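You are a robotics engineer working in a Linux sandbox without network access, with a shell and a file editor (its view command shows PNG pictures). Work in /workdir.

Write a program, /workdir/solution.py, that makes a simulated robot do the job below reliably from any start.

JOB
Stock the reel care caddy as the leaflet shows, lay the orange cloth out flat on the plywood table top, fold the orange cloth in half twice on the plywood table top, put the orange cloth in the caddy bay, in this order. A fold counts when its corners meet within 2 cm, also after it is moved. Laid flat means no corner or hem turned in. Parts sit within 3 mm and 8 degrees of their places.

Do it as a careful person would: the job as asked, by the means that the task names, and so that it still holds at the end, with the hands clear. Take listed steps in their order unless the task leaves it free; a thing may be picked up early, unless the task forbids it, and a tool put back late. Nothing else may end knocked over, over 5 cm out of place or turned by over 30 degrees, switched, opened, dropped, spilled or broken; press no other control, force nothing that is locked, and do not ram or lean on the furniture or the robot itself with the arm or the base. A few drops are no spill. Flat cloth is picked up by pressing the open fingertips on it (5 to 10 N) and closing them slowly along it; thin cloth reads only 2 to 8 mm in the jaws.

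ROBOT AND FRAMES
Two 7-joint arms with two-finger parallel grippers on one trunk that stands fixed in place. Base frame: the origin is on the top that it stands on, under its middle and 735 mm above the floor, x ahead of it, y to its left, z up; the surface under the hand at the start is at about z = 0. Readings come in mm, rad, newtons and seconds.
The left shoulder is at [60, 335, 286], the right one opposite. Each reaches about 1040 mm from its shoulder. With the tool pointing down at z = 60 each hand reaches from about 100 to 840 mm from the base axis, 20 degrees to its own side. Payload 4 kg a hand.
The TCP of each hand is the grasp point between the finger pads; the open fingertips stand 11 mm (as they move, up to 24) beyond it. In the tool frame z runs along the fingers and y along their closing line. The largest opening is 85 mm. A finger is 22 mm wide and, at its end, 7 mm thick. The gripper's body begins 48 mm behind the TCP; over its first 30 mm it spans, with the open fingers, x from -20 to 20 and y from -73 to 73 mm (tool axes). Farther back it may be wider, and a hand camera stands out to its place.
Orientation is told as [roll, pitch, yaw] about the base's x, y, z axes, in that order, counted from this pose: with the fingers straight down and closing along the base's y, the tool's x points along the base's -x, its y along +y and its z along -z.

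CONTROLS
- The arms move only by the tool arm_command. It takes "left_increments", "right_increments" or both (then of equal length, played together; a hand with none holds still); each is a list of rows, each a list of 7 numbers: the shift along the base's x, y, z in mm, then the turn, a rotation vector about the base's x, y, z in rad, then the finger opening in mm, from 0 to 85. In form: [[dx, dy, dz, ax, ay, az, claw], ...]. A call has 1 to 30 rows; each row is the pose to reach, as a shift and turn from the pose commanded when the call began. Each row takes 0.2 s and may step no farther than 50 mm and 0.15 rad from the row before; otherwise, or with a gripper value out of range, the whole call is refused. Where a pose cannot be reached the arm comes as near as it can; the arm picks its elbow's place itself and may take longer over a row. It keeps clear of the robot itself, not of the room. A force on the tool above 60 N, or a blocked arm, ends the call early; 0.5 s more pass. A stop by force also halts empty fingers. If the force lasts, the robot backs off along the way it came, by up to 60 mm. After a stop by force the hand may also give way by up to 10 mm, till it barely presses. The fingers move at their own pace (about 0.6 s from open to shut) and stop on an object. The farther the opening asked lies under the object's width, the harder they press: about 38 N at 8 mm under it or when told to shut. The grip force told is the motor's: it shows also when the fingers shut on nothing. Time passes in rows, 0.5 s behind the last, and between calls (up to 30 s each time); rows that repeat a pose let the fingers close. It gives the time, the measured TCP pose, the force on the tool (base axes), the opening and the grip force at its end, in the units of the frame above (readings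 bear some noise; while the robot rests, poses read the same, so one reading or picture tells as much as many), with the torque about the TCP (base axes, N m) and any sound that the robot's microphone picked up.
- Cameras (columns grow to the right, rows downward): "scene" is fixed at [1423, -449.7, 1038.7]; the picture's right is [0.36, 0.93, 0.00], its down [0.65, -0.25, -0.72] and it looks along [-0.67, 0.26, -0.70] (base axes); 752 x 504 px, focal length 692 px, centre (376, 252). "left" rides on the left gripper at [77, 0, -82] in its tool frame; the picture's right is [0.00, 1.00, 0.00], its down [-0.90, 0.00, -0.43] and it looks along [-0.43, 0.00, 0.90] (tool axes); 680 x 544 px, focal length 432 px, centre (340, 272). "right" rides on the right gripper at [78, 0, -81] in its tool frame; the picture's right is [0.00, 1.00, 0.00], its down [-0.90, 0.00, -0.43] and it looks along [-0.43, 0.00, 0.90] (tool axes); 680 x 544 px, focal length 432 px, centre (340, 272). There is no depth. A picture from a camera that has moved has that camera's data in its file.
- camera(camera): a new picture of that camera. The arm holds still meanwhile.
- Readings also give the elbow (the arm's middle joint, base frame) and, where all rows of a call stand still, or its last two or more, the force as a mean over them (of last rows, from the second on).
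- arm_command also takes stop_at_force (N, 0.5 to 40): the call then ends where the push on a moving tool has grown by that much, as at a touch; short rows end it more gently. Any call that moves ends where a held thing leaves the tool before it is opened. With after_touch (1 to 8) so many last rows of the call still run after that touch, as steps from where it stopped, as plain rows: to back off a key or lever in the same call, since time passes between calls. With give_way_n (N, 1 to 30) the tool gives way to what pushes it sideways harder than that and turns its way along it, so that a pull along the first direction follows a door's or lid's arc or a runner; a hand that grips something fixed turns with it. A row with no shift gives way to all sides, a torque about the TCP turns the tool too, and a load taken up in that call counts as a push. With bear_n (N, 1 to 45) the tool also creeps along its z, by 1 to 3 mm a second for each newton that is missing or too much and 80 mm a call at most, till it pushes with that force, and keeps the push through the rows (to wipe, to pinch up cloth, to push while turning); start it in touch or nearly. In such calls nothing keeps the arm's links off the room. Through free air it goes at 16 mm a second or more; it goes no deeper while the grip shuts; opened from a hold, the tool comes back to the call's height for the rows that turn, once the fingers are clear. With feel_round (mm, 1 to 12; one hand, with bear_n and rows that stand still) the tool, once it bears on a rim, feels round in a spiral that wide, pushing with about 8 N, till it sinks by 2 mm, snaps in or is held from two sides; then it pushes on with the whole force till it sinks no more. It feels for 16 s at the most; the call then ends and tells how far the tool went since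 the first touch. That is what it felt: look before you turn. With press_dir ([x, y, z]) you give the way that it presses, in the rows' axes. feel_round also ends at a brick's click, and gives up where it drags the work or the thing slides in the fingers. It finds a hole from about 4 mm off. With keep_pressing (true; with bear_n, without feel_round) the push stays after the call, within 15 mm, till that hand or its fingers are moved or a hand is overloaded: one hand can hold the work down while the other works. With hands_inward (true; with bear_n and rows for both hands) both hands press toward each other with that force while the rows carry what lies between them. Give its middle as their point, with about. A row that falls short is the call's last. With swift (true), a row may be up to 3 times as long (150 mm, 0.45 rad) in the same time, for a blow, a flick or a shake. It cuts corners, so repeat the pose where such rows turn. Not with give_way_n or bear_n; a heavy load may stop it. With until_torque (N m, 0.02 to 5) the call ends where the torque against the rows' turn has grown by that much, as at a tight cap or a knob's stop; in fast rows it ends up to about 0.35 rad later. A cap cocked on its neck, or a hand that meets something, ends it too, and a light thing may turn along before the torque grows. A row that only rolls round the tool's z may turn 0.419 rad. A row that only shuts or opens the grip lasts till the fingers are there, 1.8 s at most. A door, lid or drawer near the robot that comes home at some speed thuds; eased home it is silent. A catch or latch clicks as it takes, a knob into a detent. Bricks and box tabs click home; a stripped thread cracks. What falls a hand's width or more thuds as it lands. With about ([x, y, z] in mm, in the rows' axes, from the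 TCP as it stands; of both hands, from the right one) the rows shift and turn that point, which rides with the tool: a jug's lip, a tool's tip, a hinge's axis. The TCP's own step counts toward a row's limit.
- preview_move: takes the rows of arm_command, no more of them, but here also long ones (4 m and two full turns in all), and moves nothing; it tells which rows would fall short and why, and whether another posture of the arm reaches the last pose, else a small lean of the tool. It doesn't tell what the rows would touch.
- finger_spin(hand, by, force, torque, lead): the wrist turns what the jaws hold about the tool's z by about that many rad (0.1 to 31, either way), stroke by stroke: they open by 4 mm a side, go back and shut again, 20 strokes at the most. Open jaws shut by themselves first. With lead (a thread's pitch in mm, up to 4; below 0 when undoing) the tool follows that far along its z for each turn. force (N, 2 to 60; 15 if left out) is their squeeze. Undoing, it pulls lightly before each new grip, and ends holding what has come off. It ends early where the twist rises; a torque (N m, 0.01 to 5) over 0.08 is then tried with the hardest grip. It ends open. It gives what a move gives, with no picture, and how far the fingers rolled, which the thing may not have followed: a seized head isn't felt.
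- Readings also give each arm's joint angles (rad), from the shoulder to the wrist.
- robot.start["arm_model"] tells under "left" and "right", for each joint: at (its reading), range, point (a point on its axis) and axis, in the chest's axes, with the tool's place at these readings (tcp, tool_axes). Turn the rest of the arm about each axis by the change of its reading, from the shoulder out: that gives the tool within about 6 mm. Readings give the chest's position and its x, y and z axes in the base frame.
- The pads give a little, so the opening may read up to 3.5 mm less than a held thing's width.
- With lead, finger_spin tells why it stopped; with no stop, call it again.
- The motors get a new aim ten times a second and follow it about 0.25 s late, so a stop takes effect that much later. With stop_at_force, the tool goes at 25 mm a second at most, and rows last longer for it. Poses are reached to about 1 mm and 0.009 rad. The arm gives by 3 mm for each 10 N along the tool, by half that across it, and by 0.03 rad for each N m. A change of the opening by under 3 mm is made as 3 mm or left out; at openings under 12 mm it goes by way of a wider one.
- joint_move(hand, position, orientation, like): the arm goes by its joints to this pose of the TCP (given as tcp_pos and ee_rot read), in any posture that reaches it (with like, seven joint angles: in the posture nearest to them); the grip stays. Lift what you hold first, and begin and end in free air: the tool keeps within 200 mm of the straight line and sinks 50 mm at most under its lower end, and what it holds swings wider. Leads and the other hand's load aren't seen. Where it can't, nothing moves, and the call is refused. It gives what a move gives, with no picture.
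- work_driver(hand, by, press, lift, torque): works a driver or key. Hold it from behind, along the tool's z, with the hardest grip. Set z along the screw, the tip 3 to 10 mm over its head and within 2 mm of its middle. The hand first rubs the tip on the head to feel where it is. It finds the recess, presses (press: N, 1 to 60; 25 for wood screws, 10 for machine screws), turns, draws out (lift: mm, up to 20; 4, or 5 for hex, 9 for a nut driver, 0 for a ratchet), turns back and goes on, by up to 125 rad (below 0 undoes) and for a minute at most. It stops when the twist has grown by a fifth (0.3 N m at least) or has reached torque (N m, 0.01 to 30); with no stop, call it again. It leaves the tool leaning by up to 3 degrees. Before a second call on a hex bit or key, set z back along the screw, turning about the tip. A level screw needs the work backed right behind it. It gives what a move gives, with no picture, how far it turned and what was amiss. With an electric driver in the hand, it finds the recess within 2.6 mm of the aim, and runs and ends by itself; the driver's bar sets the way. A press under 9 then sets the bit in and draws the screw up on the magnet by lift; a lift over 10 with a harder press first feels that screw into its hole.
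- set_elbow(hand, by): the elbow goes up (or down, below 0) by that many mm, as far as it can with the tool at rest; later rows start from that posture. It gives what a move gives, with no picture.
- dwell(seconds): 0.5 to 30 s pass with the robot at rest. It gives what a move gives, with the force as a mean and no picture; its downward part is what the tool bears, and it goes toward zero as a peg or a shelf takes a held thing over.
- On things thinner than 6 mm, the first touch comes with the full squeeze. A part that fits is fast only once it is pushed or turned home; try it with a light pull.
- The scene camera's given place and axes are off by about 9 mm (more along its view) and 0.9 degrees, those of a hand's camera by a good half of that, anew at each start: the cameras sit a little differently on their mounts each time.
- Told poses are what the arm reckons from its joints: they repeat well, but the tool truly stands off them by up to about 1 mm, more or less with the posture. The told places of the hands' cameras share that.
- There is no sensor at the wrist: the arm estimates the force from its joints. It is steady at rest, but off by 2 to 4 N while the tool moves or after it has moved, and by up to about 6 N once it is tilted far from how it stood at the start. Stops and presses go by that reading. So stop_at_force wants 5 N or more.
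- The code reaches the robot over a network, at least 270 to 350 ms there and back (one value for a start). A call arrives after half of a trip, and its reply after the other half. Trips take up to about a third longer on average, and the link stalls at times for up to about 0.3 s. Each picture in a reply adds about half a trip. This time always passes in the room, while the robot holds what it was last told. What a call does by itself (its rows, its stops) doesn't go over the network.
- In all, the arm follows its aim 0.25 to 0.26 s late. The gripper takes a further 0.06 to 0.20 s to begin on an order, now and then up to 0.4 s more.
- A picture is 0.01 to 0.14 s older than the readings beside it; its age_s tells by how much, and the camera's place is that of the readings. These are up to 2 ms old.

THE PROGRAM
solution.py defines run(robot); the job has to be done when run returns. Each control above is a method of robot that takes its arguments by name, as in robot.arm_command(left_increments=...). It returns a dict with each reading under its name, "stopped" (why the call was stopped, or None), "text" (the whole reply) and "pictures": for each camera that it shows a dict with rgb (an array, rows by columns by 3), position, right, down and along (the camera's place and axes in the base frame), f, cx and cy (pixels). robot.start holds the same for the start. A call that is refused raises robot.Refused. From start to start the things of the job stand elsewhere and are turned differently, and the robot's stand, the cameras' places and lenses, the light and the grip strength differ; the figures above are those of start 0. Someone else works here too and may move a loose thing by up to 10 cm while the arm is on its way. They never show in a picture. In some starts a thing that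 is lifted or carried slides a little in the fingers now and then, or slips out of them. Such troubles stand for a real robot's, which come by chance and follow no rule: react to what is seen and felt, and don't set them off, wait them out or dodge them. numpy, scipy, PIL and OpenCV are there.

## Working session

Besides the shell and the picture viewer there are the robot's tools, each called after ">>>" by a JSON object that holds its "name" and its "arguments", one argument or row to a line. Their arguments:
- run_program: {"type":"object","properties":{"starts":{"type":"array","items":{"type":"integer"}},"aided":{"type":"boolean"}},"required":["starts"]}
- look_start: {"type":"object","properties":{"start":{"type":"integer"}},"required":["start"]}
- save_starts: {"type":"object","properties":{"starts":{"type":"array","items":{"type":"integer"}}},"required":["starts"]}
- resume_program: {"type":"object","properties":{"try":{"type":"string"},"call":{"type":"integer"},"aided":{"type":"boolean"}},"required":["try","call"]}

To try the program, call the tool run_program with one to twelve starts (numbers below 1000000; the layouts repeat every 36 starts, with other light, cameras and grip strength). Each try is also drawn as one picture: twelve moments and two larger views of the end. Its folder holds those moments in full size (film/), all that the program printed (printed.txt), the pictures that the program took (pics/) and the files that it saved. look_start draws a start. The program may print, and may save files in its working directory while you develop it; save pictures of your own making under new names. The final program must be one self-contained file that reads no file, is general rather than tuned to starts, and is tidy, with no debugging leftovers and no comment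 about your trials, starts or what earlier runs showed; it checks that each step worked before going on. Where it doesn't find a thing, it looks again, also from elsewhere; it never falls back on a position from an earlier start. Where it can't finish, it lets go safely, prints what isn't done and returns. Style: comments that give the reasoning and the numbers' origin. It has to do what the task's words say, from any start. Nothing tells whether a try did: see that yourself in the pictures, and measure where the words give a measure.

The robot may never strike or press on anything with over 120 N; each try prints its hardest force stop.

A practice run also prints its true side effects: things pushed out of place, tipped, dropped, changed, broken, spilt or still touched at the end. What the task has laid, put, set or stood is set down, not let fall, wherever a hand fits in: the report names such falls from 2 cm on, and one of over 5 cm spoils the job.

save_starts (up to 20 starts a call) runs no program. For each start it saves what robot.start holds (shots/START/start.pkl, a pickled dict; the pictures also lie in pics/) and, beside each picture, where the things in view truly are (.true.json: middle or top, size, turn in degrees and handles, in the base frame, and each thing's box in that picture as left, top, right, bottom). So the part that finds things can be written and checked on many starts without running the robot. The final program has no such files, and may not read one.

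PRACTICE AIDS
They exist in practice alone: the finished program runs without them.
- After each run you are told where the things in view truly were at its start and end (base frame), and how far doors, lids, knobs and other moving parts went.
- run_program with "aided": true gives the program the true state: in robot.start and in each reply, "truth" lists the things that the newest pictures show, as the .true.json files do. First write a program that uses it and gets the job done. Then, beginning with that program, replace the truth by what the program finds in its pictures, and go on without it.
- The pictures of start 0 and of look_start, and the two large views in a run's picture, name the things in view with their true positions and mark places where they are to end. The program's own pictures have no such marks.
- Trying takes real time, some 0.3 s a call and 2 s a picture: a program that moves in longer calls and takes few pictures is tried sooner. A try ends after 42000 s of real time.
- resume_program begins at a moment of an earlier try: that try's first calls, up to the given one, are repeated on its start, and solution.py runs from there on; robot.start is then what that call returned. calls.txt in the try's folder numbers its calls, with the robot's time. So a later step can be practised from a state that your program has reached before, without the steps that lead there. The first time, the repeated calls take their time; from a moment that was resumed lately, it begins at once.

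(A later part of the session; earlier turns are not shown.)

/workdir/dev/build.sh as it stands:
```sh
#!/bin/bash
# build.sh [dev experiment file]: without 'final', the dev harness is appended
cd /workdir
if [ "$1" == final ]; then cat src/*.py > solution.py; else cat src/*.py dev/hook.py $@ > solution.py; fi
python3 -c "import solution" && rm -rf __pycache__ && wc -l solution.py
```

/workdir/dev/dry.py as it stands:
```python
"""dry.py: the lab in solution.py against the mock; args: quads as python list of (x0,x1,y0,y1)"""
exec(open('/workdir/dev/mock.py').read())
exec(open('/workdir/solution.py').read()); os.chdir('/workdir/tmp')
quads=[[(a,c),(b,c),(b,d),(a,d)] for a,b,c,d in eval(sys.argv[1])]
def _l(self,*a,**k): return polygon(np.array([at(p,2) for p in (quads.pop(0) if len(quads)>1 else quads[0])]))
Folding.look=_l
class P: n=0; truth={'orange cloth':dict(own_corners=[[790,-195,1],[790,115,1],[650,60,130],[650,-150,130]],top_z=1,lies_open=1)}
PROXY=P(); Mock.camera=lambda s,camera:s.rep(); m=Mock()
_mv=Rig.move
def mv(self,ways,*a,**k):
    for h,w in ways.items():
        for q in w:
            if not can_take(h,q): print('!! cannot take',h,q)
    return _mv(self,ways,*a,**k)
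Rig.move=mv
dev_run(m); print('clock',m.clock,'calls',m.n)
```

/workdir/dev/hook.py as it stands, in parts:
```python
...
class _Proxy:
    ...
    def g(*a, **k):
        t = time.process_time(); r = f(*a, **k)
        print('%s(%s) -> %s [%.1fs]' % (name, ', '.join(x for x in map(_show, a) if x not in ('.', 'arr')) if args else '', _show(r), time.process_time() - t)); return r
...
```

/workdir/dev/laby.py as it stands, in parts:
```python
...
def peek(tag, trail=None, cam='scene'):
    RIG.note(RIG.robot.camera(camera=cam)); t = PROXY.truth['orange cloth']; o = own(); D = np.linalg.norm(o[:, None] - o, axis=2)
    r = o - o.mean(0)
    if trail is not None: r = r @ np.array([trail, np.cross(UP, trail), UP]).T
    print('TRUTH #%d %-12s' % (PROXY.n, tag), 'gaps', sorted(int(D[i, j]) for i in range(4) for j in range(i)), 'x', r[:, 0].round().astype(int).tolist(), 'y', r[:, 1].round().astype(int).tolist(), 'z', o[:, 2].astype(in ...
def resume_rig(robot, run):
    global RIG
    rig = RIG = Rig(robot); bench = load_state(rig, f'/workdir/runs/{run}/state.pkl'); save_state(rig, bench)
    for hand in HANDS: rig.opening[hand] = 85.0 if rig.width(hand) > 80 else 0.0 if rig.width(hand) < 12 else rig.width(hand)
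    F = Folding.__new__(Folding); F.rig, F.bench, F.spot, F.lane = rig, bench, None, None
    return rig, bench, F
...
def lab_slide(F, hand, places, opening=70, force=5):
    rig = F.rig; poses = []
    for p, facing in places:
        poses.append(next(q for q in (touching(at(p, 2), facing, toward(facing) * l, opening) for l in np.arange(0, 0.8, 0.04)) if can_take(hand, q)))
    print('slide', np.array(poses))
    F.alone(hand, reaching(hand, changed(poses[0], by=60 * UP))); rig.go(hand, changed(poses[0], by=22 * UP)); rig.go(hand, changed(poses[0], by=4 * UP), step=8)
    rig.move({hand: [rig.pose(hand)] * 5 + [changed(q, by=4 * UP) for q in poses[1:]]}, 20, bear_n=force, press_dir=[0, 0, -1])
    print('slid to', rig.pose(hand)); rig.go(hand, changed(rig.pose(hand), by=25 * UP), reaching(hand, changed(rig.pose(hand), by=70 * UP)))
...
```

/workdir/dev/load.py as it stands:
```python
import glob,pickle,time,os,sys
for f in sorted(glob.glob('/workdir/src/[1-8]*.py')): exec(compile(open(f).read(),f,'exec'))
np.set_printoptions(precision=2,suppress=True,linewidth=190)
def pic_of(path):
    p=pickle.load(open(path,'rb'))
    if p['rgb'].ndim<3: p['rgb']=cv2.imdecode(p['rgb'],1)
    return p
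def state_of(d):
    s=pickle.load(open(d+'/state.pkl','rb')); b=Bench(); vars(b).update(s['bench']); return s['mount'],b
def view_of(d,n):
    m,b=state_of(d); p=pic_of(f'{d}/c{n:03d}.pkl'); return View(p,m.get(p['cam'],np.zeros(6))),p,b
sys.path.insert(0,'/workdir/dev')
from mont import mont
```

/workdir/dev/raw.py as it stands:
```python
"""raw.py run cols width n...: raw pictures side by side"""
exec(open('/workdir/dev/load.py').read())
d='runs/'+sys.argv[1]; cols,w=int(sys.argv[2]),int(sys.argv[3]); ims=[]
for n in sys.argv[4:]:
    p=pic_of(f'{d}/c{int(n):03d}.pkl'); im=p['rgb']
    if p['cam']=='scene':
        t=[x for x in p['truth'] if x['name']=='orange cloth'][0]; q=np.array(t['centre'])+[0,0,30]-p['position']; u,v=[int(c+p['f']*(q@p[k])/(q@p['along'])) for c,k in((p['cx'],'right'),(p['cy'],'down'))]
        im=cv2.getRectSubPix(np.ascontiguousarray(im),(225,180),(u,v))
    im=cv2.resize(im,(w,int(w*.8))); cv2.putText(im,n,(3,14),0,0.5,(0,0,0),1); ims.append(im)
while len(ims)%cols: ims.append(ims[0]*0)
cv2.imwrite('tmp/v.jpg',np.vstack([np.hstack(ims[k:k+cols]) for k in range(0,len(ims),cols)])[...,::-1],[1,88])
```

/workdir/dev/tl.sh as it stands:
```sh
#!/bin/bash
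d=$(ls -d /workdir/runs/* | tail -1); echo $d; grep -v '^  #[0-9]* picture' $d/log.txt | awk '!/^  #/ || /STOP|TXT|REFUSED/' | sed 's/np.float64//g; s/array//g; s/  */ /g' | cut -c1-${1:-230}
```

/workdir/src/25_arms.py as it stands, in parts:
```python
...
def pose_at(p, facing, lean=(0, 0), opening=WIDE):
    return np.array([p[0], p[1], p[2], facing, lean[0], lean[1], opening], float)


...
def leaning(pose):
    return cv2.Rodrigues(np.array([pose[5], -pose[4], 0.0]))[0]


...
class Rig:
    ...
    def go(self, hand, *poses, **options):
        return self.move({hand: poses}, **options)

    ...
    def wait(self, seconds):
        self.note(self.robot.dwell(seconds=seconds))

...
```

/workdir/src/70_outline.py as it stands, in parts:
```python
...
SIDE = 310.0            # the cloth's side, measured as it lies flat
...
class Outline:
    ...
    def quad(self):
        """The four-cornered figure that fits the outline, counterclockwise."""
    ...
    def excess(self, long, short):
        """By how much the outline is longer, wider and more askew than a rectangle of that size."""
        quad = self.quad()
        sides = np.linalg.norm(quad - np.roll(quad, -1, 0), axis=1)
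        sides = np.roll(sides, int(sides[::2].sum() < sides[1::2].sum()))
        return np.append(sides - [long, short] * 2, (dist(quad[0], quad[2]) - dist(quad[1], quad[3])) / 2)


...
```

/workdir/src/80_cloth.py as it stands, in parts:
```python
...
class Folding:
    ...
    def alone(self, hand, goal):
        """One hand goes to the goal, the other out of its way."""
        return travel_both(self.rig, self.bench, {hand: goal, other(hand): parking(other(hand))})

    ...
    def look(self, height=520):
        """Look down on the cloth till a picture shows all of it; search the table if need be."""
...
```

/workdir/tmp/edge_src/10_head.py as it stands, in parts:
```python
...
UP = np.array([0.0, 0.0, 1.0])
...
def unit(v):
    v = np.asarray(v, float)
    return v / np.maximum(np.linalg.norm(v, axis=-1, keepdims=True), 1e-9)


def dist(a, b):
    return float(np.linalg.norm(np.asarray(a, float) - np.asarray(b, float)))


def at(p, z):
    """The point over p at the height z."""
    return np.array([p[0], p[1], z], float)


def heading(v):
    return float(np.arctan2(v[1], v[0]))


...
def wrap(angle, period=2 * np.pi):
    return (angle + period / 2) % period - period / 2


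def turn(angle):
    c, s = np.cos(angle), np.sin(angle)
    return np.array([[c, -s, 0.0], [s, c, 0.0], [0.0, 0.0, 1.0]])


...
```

View /workdir/tmp/v.jpg

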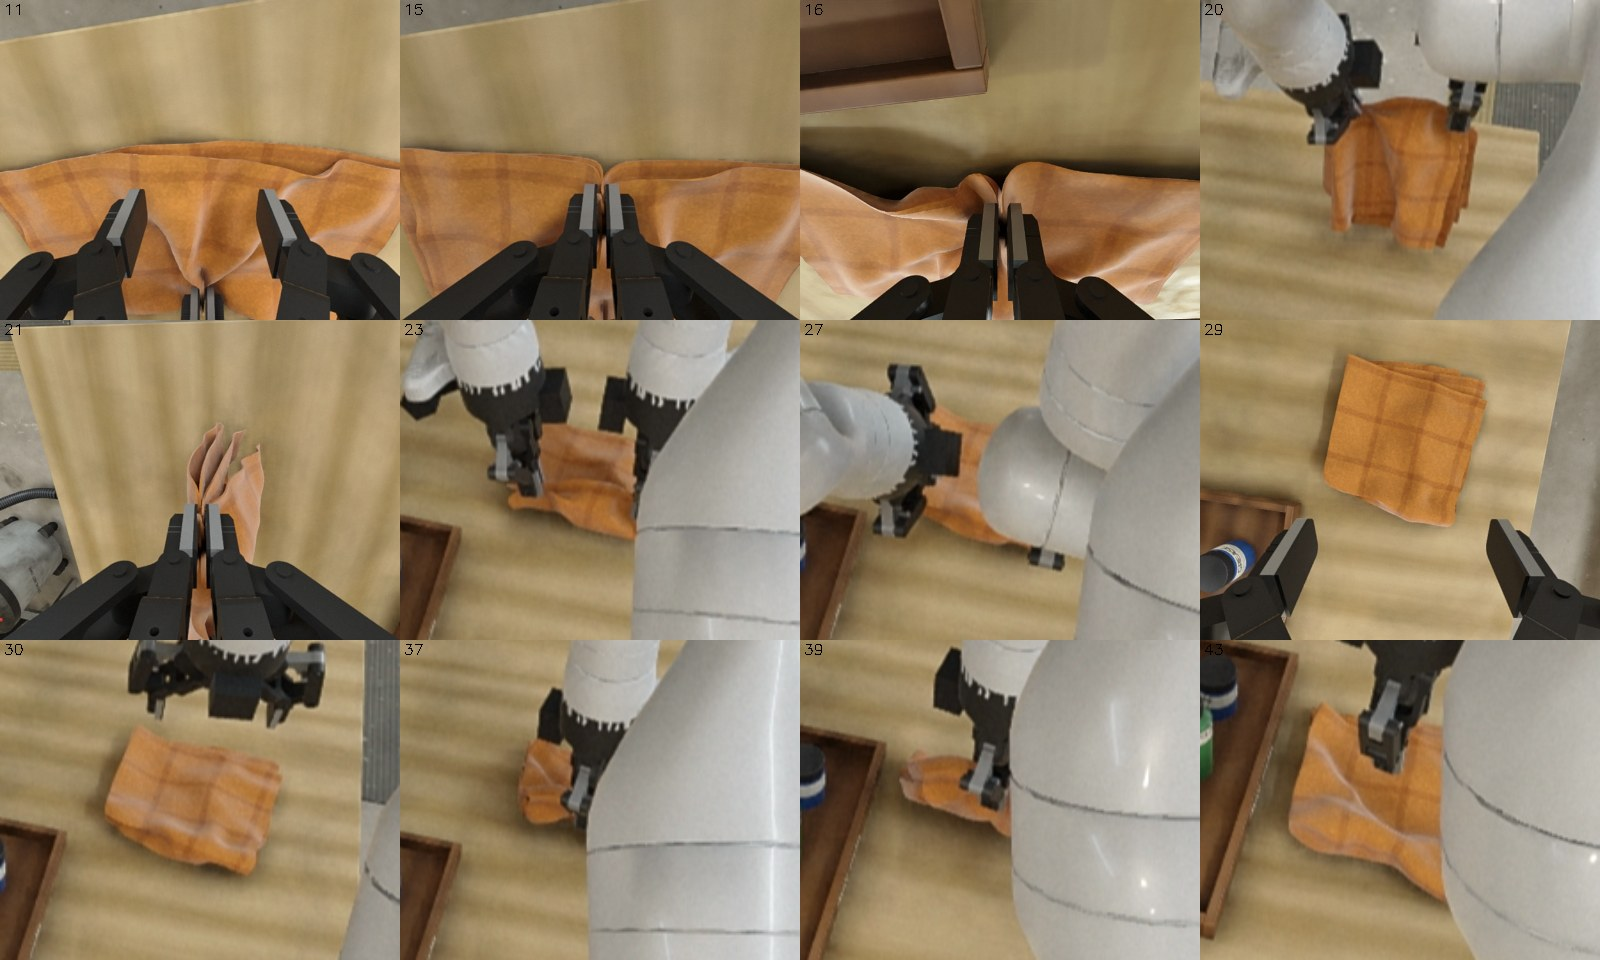

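```bash
cd /workdir; cat >> dev/laby.py <<'EOF'
def pose_of(R, tip, opening):
    lean = unit(R[:2, 2]) * np.arccos(np.clip(-R[2, 2], -1, 1))
    pose = pose_at(tip - 24 * R[:, 2], 0, lean, opening); pose[3] = heading(leaning(pose).T @ R[:, 0]); return pose
def pitched(forward, pitch, yaw, side):
    """Tool axes: fingers along forward (turned by yaw), then pitched down about the hem."""
    z = turn(yaw) @ forward; x = np.cross(z, UP) * side
    return Rot.from_rotvec(np.cross(UP, forward) * pitch).as_matrix() @ np.column_stack([x, np.cross(z, x), z])
EOF
cat > dev/l6.py <<'EOF'
def dev_run(robot):
    rig, bench, F = resume_rig(robot, '033_start6'); X, Y = np.eye(3)[:2]; F.spot = np.array([665., -28, 0]); EDGE = -397.0; H = 'right'
    def ends(q):
        q = sorted(q, key=lambda p: p[1]); near, far = sorted(q[:2], key=lambda p: p[0]), sorted(q[2:], key=lambda p: p[0]); return at(np.mean(near, 0), 0), at(np.mean(far, 0), 0)
    for k in range(2):
        ol = F.look(360); near, far = ends(ol.quad()); fwd = unit(far - near); peek('strip', Y); print(ol.quad())
        want = np.array([682., EDGE - 22, 0])
        if abs(near[1] - want[1]) < 2.5: break
        lab_slide(F, H, [(near + fwd * 70, heading(fwd)), (want + Y * 70, np.pi / 2)]); F.spot = want + 140 * Y
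    else:
        ol = F.look(360); near, far = ends(ol.quad()); fwd = unit(far - near); peek('strip', Y); print(ol.quad())
    across = np.cross(fwd, UP); g = near + across * 12; g = g + fwd * (EDGE - 7 - g[1]) / fwd[1]; depth = (g - near) @ fwd; print('grip', g, depth)
    yaw = -0.35; P = lambda s, z, deg, w=0: pose_of(pitched(fwd, np.radians(deg), yaw, 1), g + fwd * s + UP * z, w)
    F.alone(H, P(-40, 130, 60, 44)); rig.go(H, P(-45, 60, 25, 44), P(-35, 2, 12, 44)); rig.go(H, P(0, 2, 12, 44), step=12); peek('at edge', Y, H)
    rig.go(H, *[P(0, 2, 12, w) for w in (32, 20, 0, 0)]); peek('gripped', Y, H)
    total = (far - near) @ fwd - 2 * depth
    rig.go(H, P(8, 25, 45), P(30, 52, 80), step=15); peek('lifted', Y)
    rig.go(H, P(70, 75, 90), P(130, 85, 90), step=15); peek('upright', Y); peek('upright', Y, H)
    rig.go(H, P(190, 75, 90), P(total - 40, 52, 92), step=15); peek('over', Y); peek('over', Y, H)
    rig.go(H, P(total - 18, 26, 108), P(total - 3, 13, 130), step=10); peek('down', Y)
    rig.go(H, P(total - 1, 14, 130, 12), P(total - 1, 14, 130, 12), P(total + 35, 14, 130, 12), P(total + 45, 80, 110, 12), step=10); peek('released', Y)
    F.spot = far - 70 * fwd; ol = F.look(280); peek('fold2', Y); print(ol.excess(SIDE / 2, SIDE / 2), ol.quad())
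EOF
dev/build.sh dev/laby.py dev/l6.py; python3 dev/dry.py "[(586,745,-187,125),(603,760,-419,-107),(603,760,-265,-107)]" 2>&1 | grep -v TRUTH | cut -c1-260 | tail -40
```

```text
2170 solution.py
[[ 585.5  125.     2. ]
 [ 585.5 -187.     2. ]
 [ 745.5 -187.     2. ]
 [ 745.5  125.     2. ]]
slide [[ 665.5  -117.     18.68    1.57    0.      0.     70.  ]
 [ 682.   -349.     18.68    1.57    0.      0.     70.  ]]
slid to [ 682.   -349.     22.68    1.57    0.      0.     70.  ]
[[ 603.5 -107.     2. ]
 [ 603.5 -419.     2. ]
 [ 759.5 -419.     2. ]
 [ 759.5 -107.     2. ]]
grip [ 693.5 -404.     0. ] 14.99999992500622
[3. 1. 3. 1. 0.] [[ 603.5 -107.     2. ]
 [ 603.5 -265.     2. ]
 [ 759.5 -265.     2. ]
 [ 759.5 -107.     2. ]]
clock 40.800000000000004 calls 14
```

>>> {"name": "resume_program", "arguments": {
  "try": "035_start6",
  "call": 83,
  "aided": true
}}

```text
start 6: the program ran to its end; ended at 320 s after 48 calls; force stops 0; side effects: none; picture: runs/040_start6/film.png
truly, at the start (base frame, mm): grease jar middle [515.0, -77.0, 32.0], turned 42.0 degrees; polish jar middle [375.0, -77.0, 36.0], turned -42.0 degrees; cleaner bottle middle [445.0, -80.0, 52.0], turned 0.0 degrees; reel oil bottle middle [540.0, 8.0, 49.0], turned 57.0 degrees; swab tube middle [413.0, 6.0, 49.0], turned -19.0 degrees; wax stick middle [350.0, 3.0, 40.0], turned -57.0 degrees; graphite tube middle [477.0, 10.0, 46.0], turned 19.0 degrees; orange cloth middle [926.0, 34.0, 25.0], its own corners [[885.0, -52.0, 20.0], [950.0, -12.0, 3.0], [981.0, -16.0, 15.0], [807.0, 85.0, 1.0]], 24% lying open; plywood table top top [445.0, -2.0, 0.0], turned 0.0 degrees; caddy bay top [445.0, -28.0, 8.0], turned 0.0 degrees; caddy leaflet middle [471.0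, 262.0, 133.0], turned -5.0 degrees; reel care caddy middle [445.0, -2.0, 14.0], turned 0.0 degrees
truly, at the end (base frame, mm): grease jar middle [515.0, -77.0, 32.0], turned 42.0 degrees; polish jar middle [375.0, -77.0, 36.0], turned -42.0 degrees; cleaner bottle middle [445.0, -80.0, 52.0], turned 0.0 degrees; reel oil bottle middle [540.0, 8.0, 49.0], turned 57.0 degrees; swab tube middle [413.0, 6.0, 49.0], turned -19.0 degrees; wax stick middle [350.0, 3.0, 40.0], turned -57.0 degrees; graphite tube middle [477.0, 10.0, 46.0], turned 19.0 degrees; orange cloth middle [686.0, -177.0, 4.0], its own corners [[761.0, -104.0, 4.0], [761.0, -104.0, 3.0], [760.0, -100.0, 1.0], [762.0, -106.0, 5.0]], 27% lying open; plywood table top top [445.0, -2.0, 0.0], turned 0.0 degrees; caddy bay top [445.0, -28.0, 8.0], turned 0.0 degrees; caddy leaflet middle [471.0, 262.0, 133.0], turned -5.0 degrees
```

```bash
cd /workdir; dev/tl.sh; grep -E "STOP|REFUSED|TXT" runs/040_start6/log.txt | cut -c1-300
```

```text
/workdir/runs/040_start6
TRUTH #5 strip gaps [3, 8, 310, 313, 317, 320] x [-159, 154, 161, -156] y [-2, 2, 3, -3] z [2, 6, 2, 1] at [742.0, -27.0] top 14.0 open 0.5 w [85.2, 85.2]
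[[ 583.61 129.73 2. ]
 [ 589.44 -187.63 2. ]
 [ 746.83 -186.3 2. ]
 [ 743.01 133.07 2. ]]
slide [[ 667.08 -116.97 18.68 1.59 0. 0. 70. ]
 [ 682. -349. 18.68 1.57 0. 0. 70. ]]
slid to [ 682.8 -348. 18.3 1.57 0. 0. 70. ]
TRUTH #15 strip gaps [4, 7, 309, 313, 315, 319] x [-159, 154, 160, -155] y [2, -2, -1, 1] z [-1, 6, 2, -2] at [760.0, -259.0] top 14.0 open 0.5 w [85.2, 85.2]
[[ 603.61 -416.74 2. ]
 [ 760.04 -415.13 2. ]
 [ 764.84 -99.68 2. ]
 [ 609.23 -99.03 2. ]]
slide [[ 682.98 -345.95 18.68 1.55 0. 0. 70. ]
 [ 682. -349. 18.68 1.57 0. 0. 70. ]]
slid to [ 683.5 -347.2 18.4 1.57 0. 0.01 70. ]
TRUTH #25 strip gaps [3, 7, 308, 311, 314, 317] x [-158, 153, 159, -155] y [1, -2, 0, 0] z [-1, 6, 2, -3] at [760.0, -260.0] top 13.0 open 0.51 w [85.2, 85.2]
[[ 604.44 -418.11 2. ]
 [ 760.59 -415.82 2. ]
 [ 764.29 -101.63 2. ]
 [ 608.1 -100.84 2. ]]
grip [ 694.67 -404. 0. ] 13.105932071904068
TRUTH #29 at edge gaps [3, 7, 308, 311, 314, 317] x [-158, 153, 159, -155] y [1, -2, 0, 0] z [-1, 6, 2, -3] at [760.0, -260.0] top 13.0 open 0.51 w [85.2, 44.1]
TRUTH #31 gripped gaps [2, 7, 308, 310, 314, 316] x [-157, 153, 159, -155] y [1, -1, 0, 0] z [0, 6, 2, -1] at [760.0, -260.0] top 13.0 open 0.51 w [85.2, 2.4]
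TRUTH #33 lifted gaps [3, 7, 281, 283, 287, 289] x [-139, 137, 143, -141] y [2, -2, -1, 0] z [60, 6, 2, 59] at [759.0, -244.0] top 65.0 open 0.45 w [85.2, 2.4]
TRUTH #35 upright gaps [3, 7, 184, 187, 192, 195] x [-82, 80, 86, -85] y [1, -1, 0, -1] z [95, 6, 2, 96] at [760.0, -187.0] top 99.0 open 0.36 w [85.2, 2.4]
TRUTH #36 upright gaps [3, 7, 185, 187, 192, 195] x [-82, 80, 86, -84] y [1, -1, 0, -1] z [95, 6, 2, 96] at [760.0, -188.0] top 99.0 open 0.36 w [85.2, 2.4]
TRUTH #38 over gaps [3, 7, 67, 69, 74, 76] x [-21, 19, 25, -23] y [0, 0, 1, -2] z [60, 6, 1, 61] at [761.0, -126.0] top 65.0 open 0.26 w [85.2, 2.4]
TRUTH #39 over gaps [3, 7, 67, 69, 74, 76] x [-21, 19, 25, -23] y [0, 0, 1, -2] z [60, 6, 1, 61] at [761.0, -126.0] top 66.0 open 0.26 w [85.2, 2.4]
TRUTH #41 down gaps [5, 5, 6, 9, 10, 15] x [0, 0, 4, -2] y [1, 1, 1, -2] z [12, 7, 2, 16] at [761.0, -104.0] top 24.0 open 0.27 w [85.2, 2.4]
TRUTH #43 released gaps [1, 2, 3, 4, 5, 7] x [0, 0, 4, -2] y [0, 0, 1, -1] z [4, 3, 1, 5] at [761.0, -104.0] top 16.0 open 0.27 w [85.2, 12.3]
TRUTH #48 fold2 gaps [1, 2, 3, 4, 5, 7] x [0, 0, 4, -2] y [0, 0, 1, -1] z [4, 3, 1, 5] at [761.0, -104.0] top 16.0 open 0.27 w [85.2, 85.2]
[ 4.15 1.44 6.36 0.39 -1.82] [[ 606.03 -100.54 2. ]
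 [ 603.41 -256.97 2. ]
 [ 764.76 -255.4 2. ]
 [ 765.18 -100.01 2. ]]
```

```bash
cd /workdir; python3 dev/raw.py 040_start6 4 400 24 29 31 33 35 36 38 39 41 43 47 48
```

```text
(no output)
```

View /workdir/tmp/v.jpg

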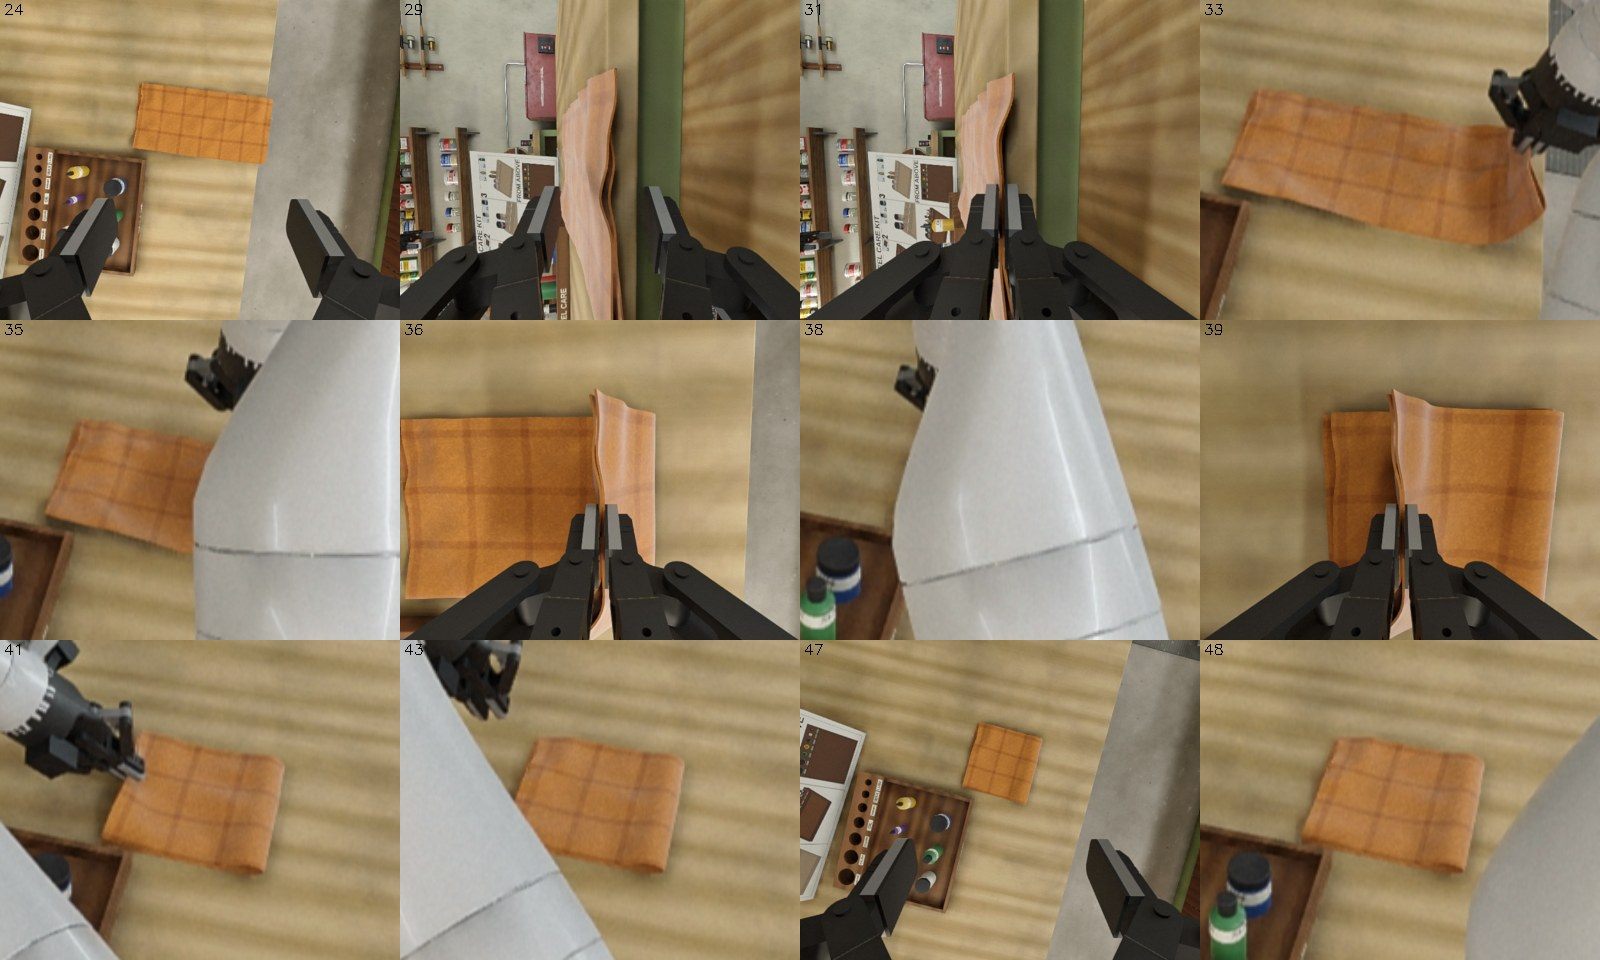

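```bash
cd /workdir; cat >> dev/laby.py <<'EOF'
EDGE = -397.0
def bring(F, pick, x, first=None, height=360):
    """pick(quad) -> way the side to overhang faces now"""
    Y = np.eye(3)[1]
    for k in range(4):
        ol = F.look(height); q = ol.quad(); out = pick(q) if k == 0 else -Y
        q = np.roll(q, -np.argmax((q + np.roll(q, -1, 0)) @ out), 0); near, far = at(q[:2].mean(0), 0), at(q[2:].mean(0), 0); fwd = np.cross(UP, unit(at(q[1] - q[0], 0))); peek('bring', Y); print(q[:, :2].round().tolist())
        want = np.array([x, EDGE - 22, 0]); turned = wrap(np.pi / 2 - heading(fwd))
        if abs(near[1] - want[1]) < 5 and abs(turned) < 0.06 or k == 3: return near, far, fwd
        f0 = heading(fwd); f0 = f0 - np.pi if f0 + max(turned, 0) > 2.3 else f0; back = 70
        if abs(turned) > 0.4: places = [(near + fwd * back, f0), (want + Y * 150, f0 + turned / 2), (want + Y * (back + 40), f0 + turned)]
        else: places = [(near + fwd * back, f0), (want + Y * back, f0 + turned)]
        lab_slide(F, 'right', places); F.spot = want + Y * dist(near, far) / 2
def edge_grip(F, near, fwd, aside, yaw):
    rig, H = F.rig, 'right'; g = near + np.cross(fwd, UP) * aside; g = g + fwd * (EDGE - 2 - 11 * abs(np.sin(yaw)) - g[1]) / fwd[1]; depth = (g - near) @ fwd; print('grip', g, depth)
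    P = lambda s, z, deg, w=0: pose_of(pitched(fwd, np.radians(deg), yaw, 1), g + fwd * s + UP * z, w)
    F.alone(H, P(-40, 130, 60, 50)); rig.go(H, P(-45, 60, 25, 50), P(-35, 2, 12, 50)); rig.go(H, P(0, 2, 12, 50), step=12); peek('at edge', fwd, H)
    rig.go(H, *[P(0, 2, 12, w) for w in (34, 20, 0, 0)]); peek('gripped', fwd, H); return P, depth
def flip(F, near, far, fwd, aside, yaw):
    rig, H = F.rig, 'right'; P, depth = edge_grip(F, near, fwd, aside, yaw); total = (far - near) @ fwd - 2 * depth
    rig.go(H, P(8, 25, 45), P(30, 52, 80), step=15); peek('lifted', fwd)
    rig.go(H, P(70, 75, 90), P(130, 85, 90), step=15); peek('upright', fwd); peek('upright', fwd, H)
    rig.go(H, P(190, 75, 90), P(total - 40, 52, 92), step=15); peek('over', fwd); peek('over', fwd, H)
    rig.go(H, P(total - 18, 26, 108), P(total - 3, 13, 130), step=10); peek('down', fwd)
    rig.go(H, P(total - 1, 14, 130, 12), P(total - 1, 14, 130, 12), P(total + 35, 14, 130, 12), P(total + 45, 80, 110, 12), step=10); peek('released', fwd)
    F.spot = far - 70 * fwd
EOF
cat > dev/l7.py <<'EOF'
def dev_run(robot):
    rig, bench, F = resume_rig(robot, '033_start6'); X, Y = np.eye(3)[:2]; F.spot = np.array([767., -70, 0])
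    near, far, fwd = bring(F, lambda q: -Y, 760., height=520)
    flip(F, near, far, fwd, 0, -0.55)
    ol = F.look(400); peek('fold1', Y); print(ol.excess(SIDE, SIDE / 2), ol.quad())
EOF
cat > dev/l8.py <<'EOF'
def dev_run(robot):
    rig, bench, F = resume_rig(robot, '033_start6'); X, Y = np.eye(3)[:2]; F.spot = np.array([685., -180, 0]); H = 'right'
    for pick, aside in ((lambda q: X, 20), (lambda q: X, 0)):
        near, far, fwd = bring(F, pick, 600., height=320)
        P, depth = edge_grip(F, near, fwd, aside, -0.2); L = (far - near) @ fwd - depth
        rig.go(H, P(8, 30, 45), P(35, 90, 80), P(70, L + 45, 90), step=20); peek('hang', Y); peek('hang', Y, H)
        Q = lambda s, z, deg, w=0: pose_of(pitched(X, np.radians(deg), -0.2, 1), np.array([520. + s, -260, z]), w)
        rig.go(H, Q(L + 55, L + 45, 90), step=25); rig.wait(0.5); peek('hang', X)
        rig.go(H, Q(L + 50, L + 15, 90), Q(L + 10, L - 25, 90), Q(70, 65, 85), Q(25, 28, 72), Q(0, 11, 55), step=15); peek('laid', X)
        rig.go(H, Q(-1, 12, 55, 16), Q(-1, 12, 55, 16), Q(-28, 14, 55, 16), Q(-35, 80, 70, 16), step=10); peek('released', X); F.spot = np.array([590., -260, 0])
    ol = F.look(280); peek('end', X)
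EOF
dev/build.sh dev/laby.py dev/l8.py; python3 dev/dry.py "[(604,765,-257,-100),(520,680,-380,-220),(520,680,-419,-260),(505,665,-340,-180),(520,680,-380,-220),(520,680,-419,-260)]" 2>&1 | grep -v TRUTH | cut -c1-200 | tail -40;  dev/build.sh dev/laby.py dev/l7.py; python3 dev/dry.py "[(612,922,-227,85),(605,915,-419,-107),(605,915,-265,-107)]" 2>&1 | grep -v TRUTH | cut -c1-260 | tail -40
```

```text
2185 solution.py
[[764.0, -256.0], [764.0, -101.0], [605.0, -101.0], [604.0, -256.0]]
slide [[ 694.5  -178.5    18.68   -0.      0.      0.     70.  ]
 [ 600.   -269.     18.68   -0.79    0.      0.     70.  ]
 [ 600.   -309.     18.68   -1.57    0.      0.     70.  ]]
slid to [ 600.   -309.     22.68   -1.57    0.      0.     70.  ]
[[520.0, -380.0], [680.0, -380.0], [680.0, -220.0], [520.0, -220.0]]
slide [[ 600.   -310.     18.68    1.57    0.      0.     70.  ]
 [ 600.   -349.     18.68    1.57    0.      0.     70.  ]]
slid to [ 600.   -349.     22.68    1.57    0.      0.     70.  ]
[[520.0, -419.0], [680.0, -420.0], [680.0, -260.0], [520.0, -260.0]]
grip [ 620.   -401.19    0.  ] 18.314637331250367
[[665.0, -340.0], [665.0, -180.0], [505.0, -180.0], [505.0, -340.0]]
slide [[ 595.   -260.     18.68   -0.      0.      0.     70.  ]
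 [ 600.   -269.     18.68   -0.79    0.      0.     70.  ]
 [ 600.   -309.     18.68   -1.57    0.      0.     70.  ]]
slid to [ 600.   -309.     22.68   -1.57    0.     -0.     70.  ]
[[520.0, -380.0], [680.0, -380.0], [680.0, -220.0], [520.0, -220.0]]
slide [[ 600.   -310.     18.68    1.57    0.      0.     70.  ]
 [ 600.   -349.     18.68    1.57    0.      0.     70.  ]]
slid to [ 600.   -349.     22.68    1.57   -0.      0.     70.  ]
[[520.0, -419.0], [680.0, -420.0], [680.0, -260.0], [520.0, -260.0]]
grip [ 600.   -401.19    0.  ] 18.31463732124905
clock 115.40000000000003 calls 36
2179 solution.py
[[612.0, -227.0], [922.0, -227.0], [922.0, 85.0], [612.0, 85.0]]
slide [[ 767.   -156.96   21.34    1.57    0.      0.32   70.  ]
 [ 760.   -349.     18.68    1.57    0.      0.     70.  ]]
!! cannot take right [ 767.   -156.96   43.34    1.57    0.      0.32   70.  ]
slid to [ 760.   -349.     22.68    1.57    0.      0.     70.  ]
[[605.0, -419.0], [915.0, -419.0], [915.0, -107.0], [605.0, -107.0]]
grip [ 760.   -404.75    0.  ] 14.250440403769346
[-0.  3. -0.  3. -0.] [[ 605. -107.    2.]
 [ 605. -265.    2.]
 [ 915. -265.    2.]
 [ 915. -107.    2.]]
clock 41.0 calls 14
```

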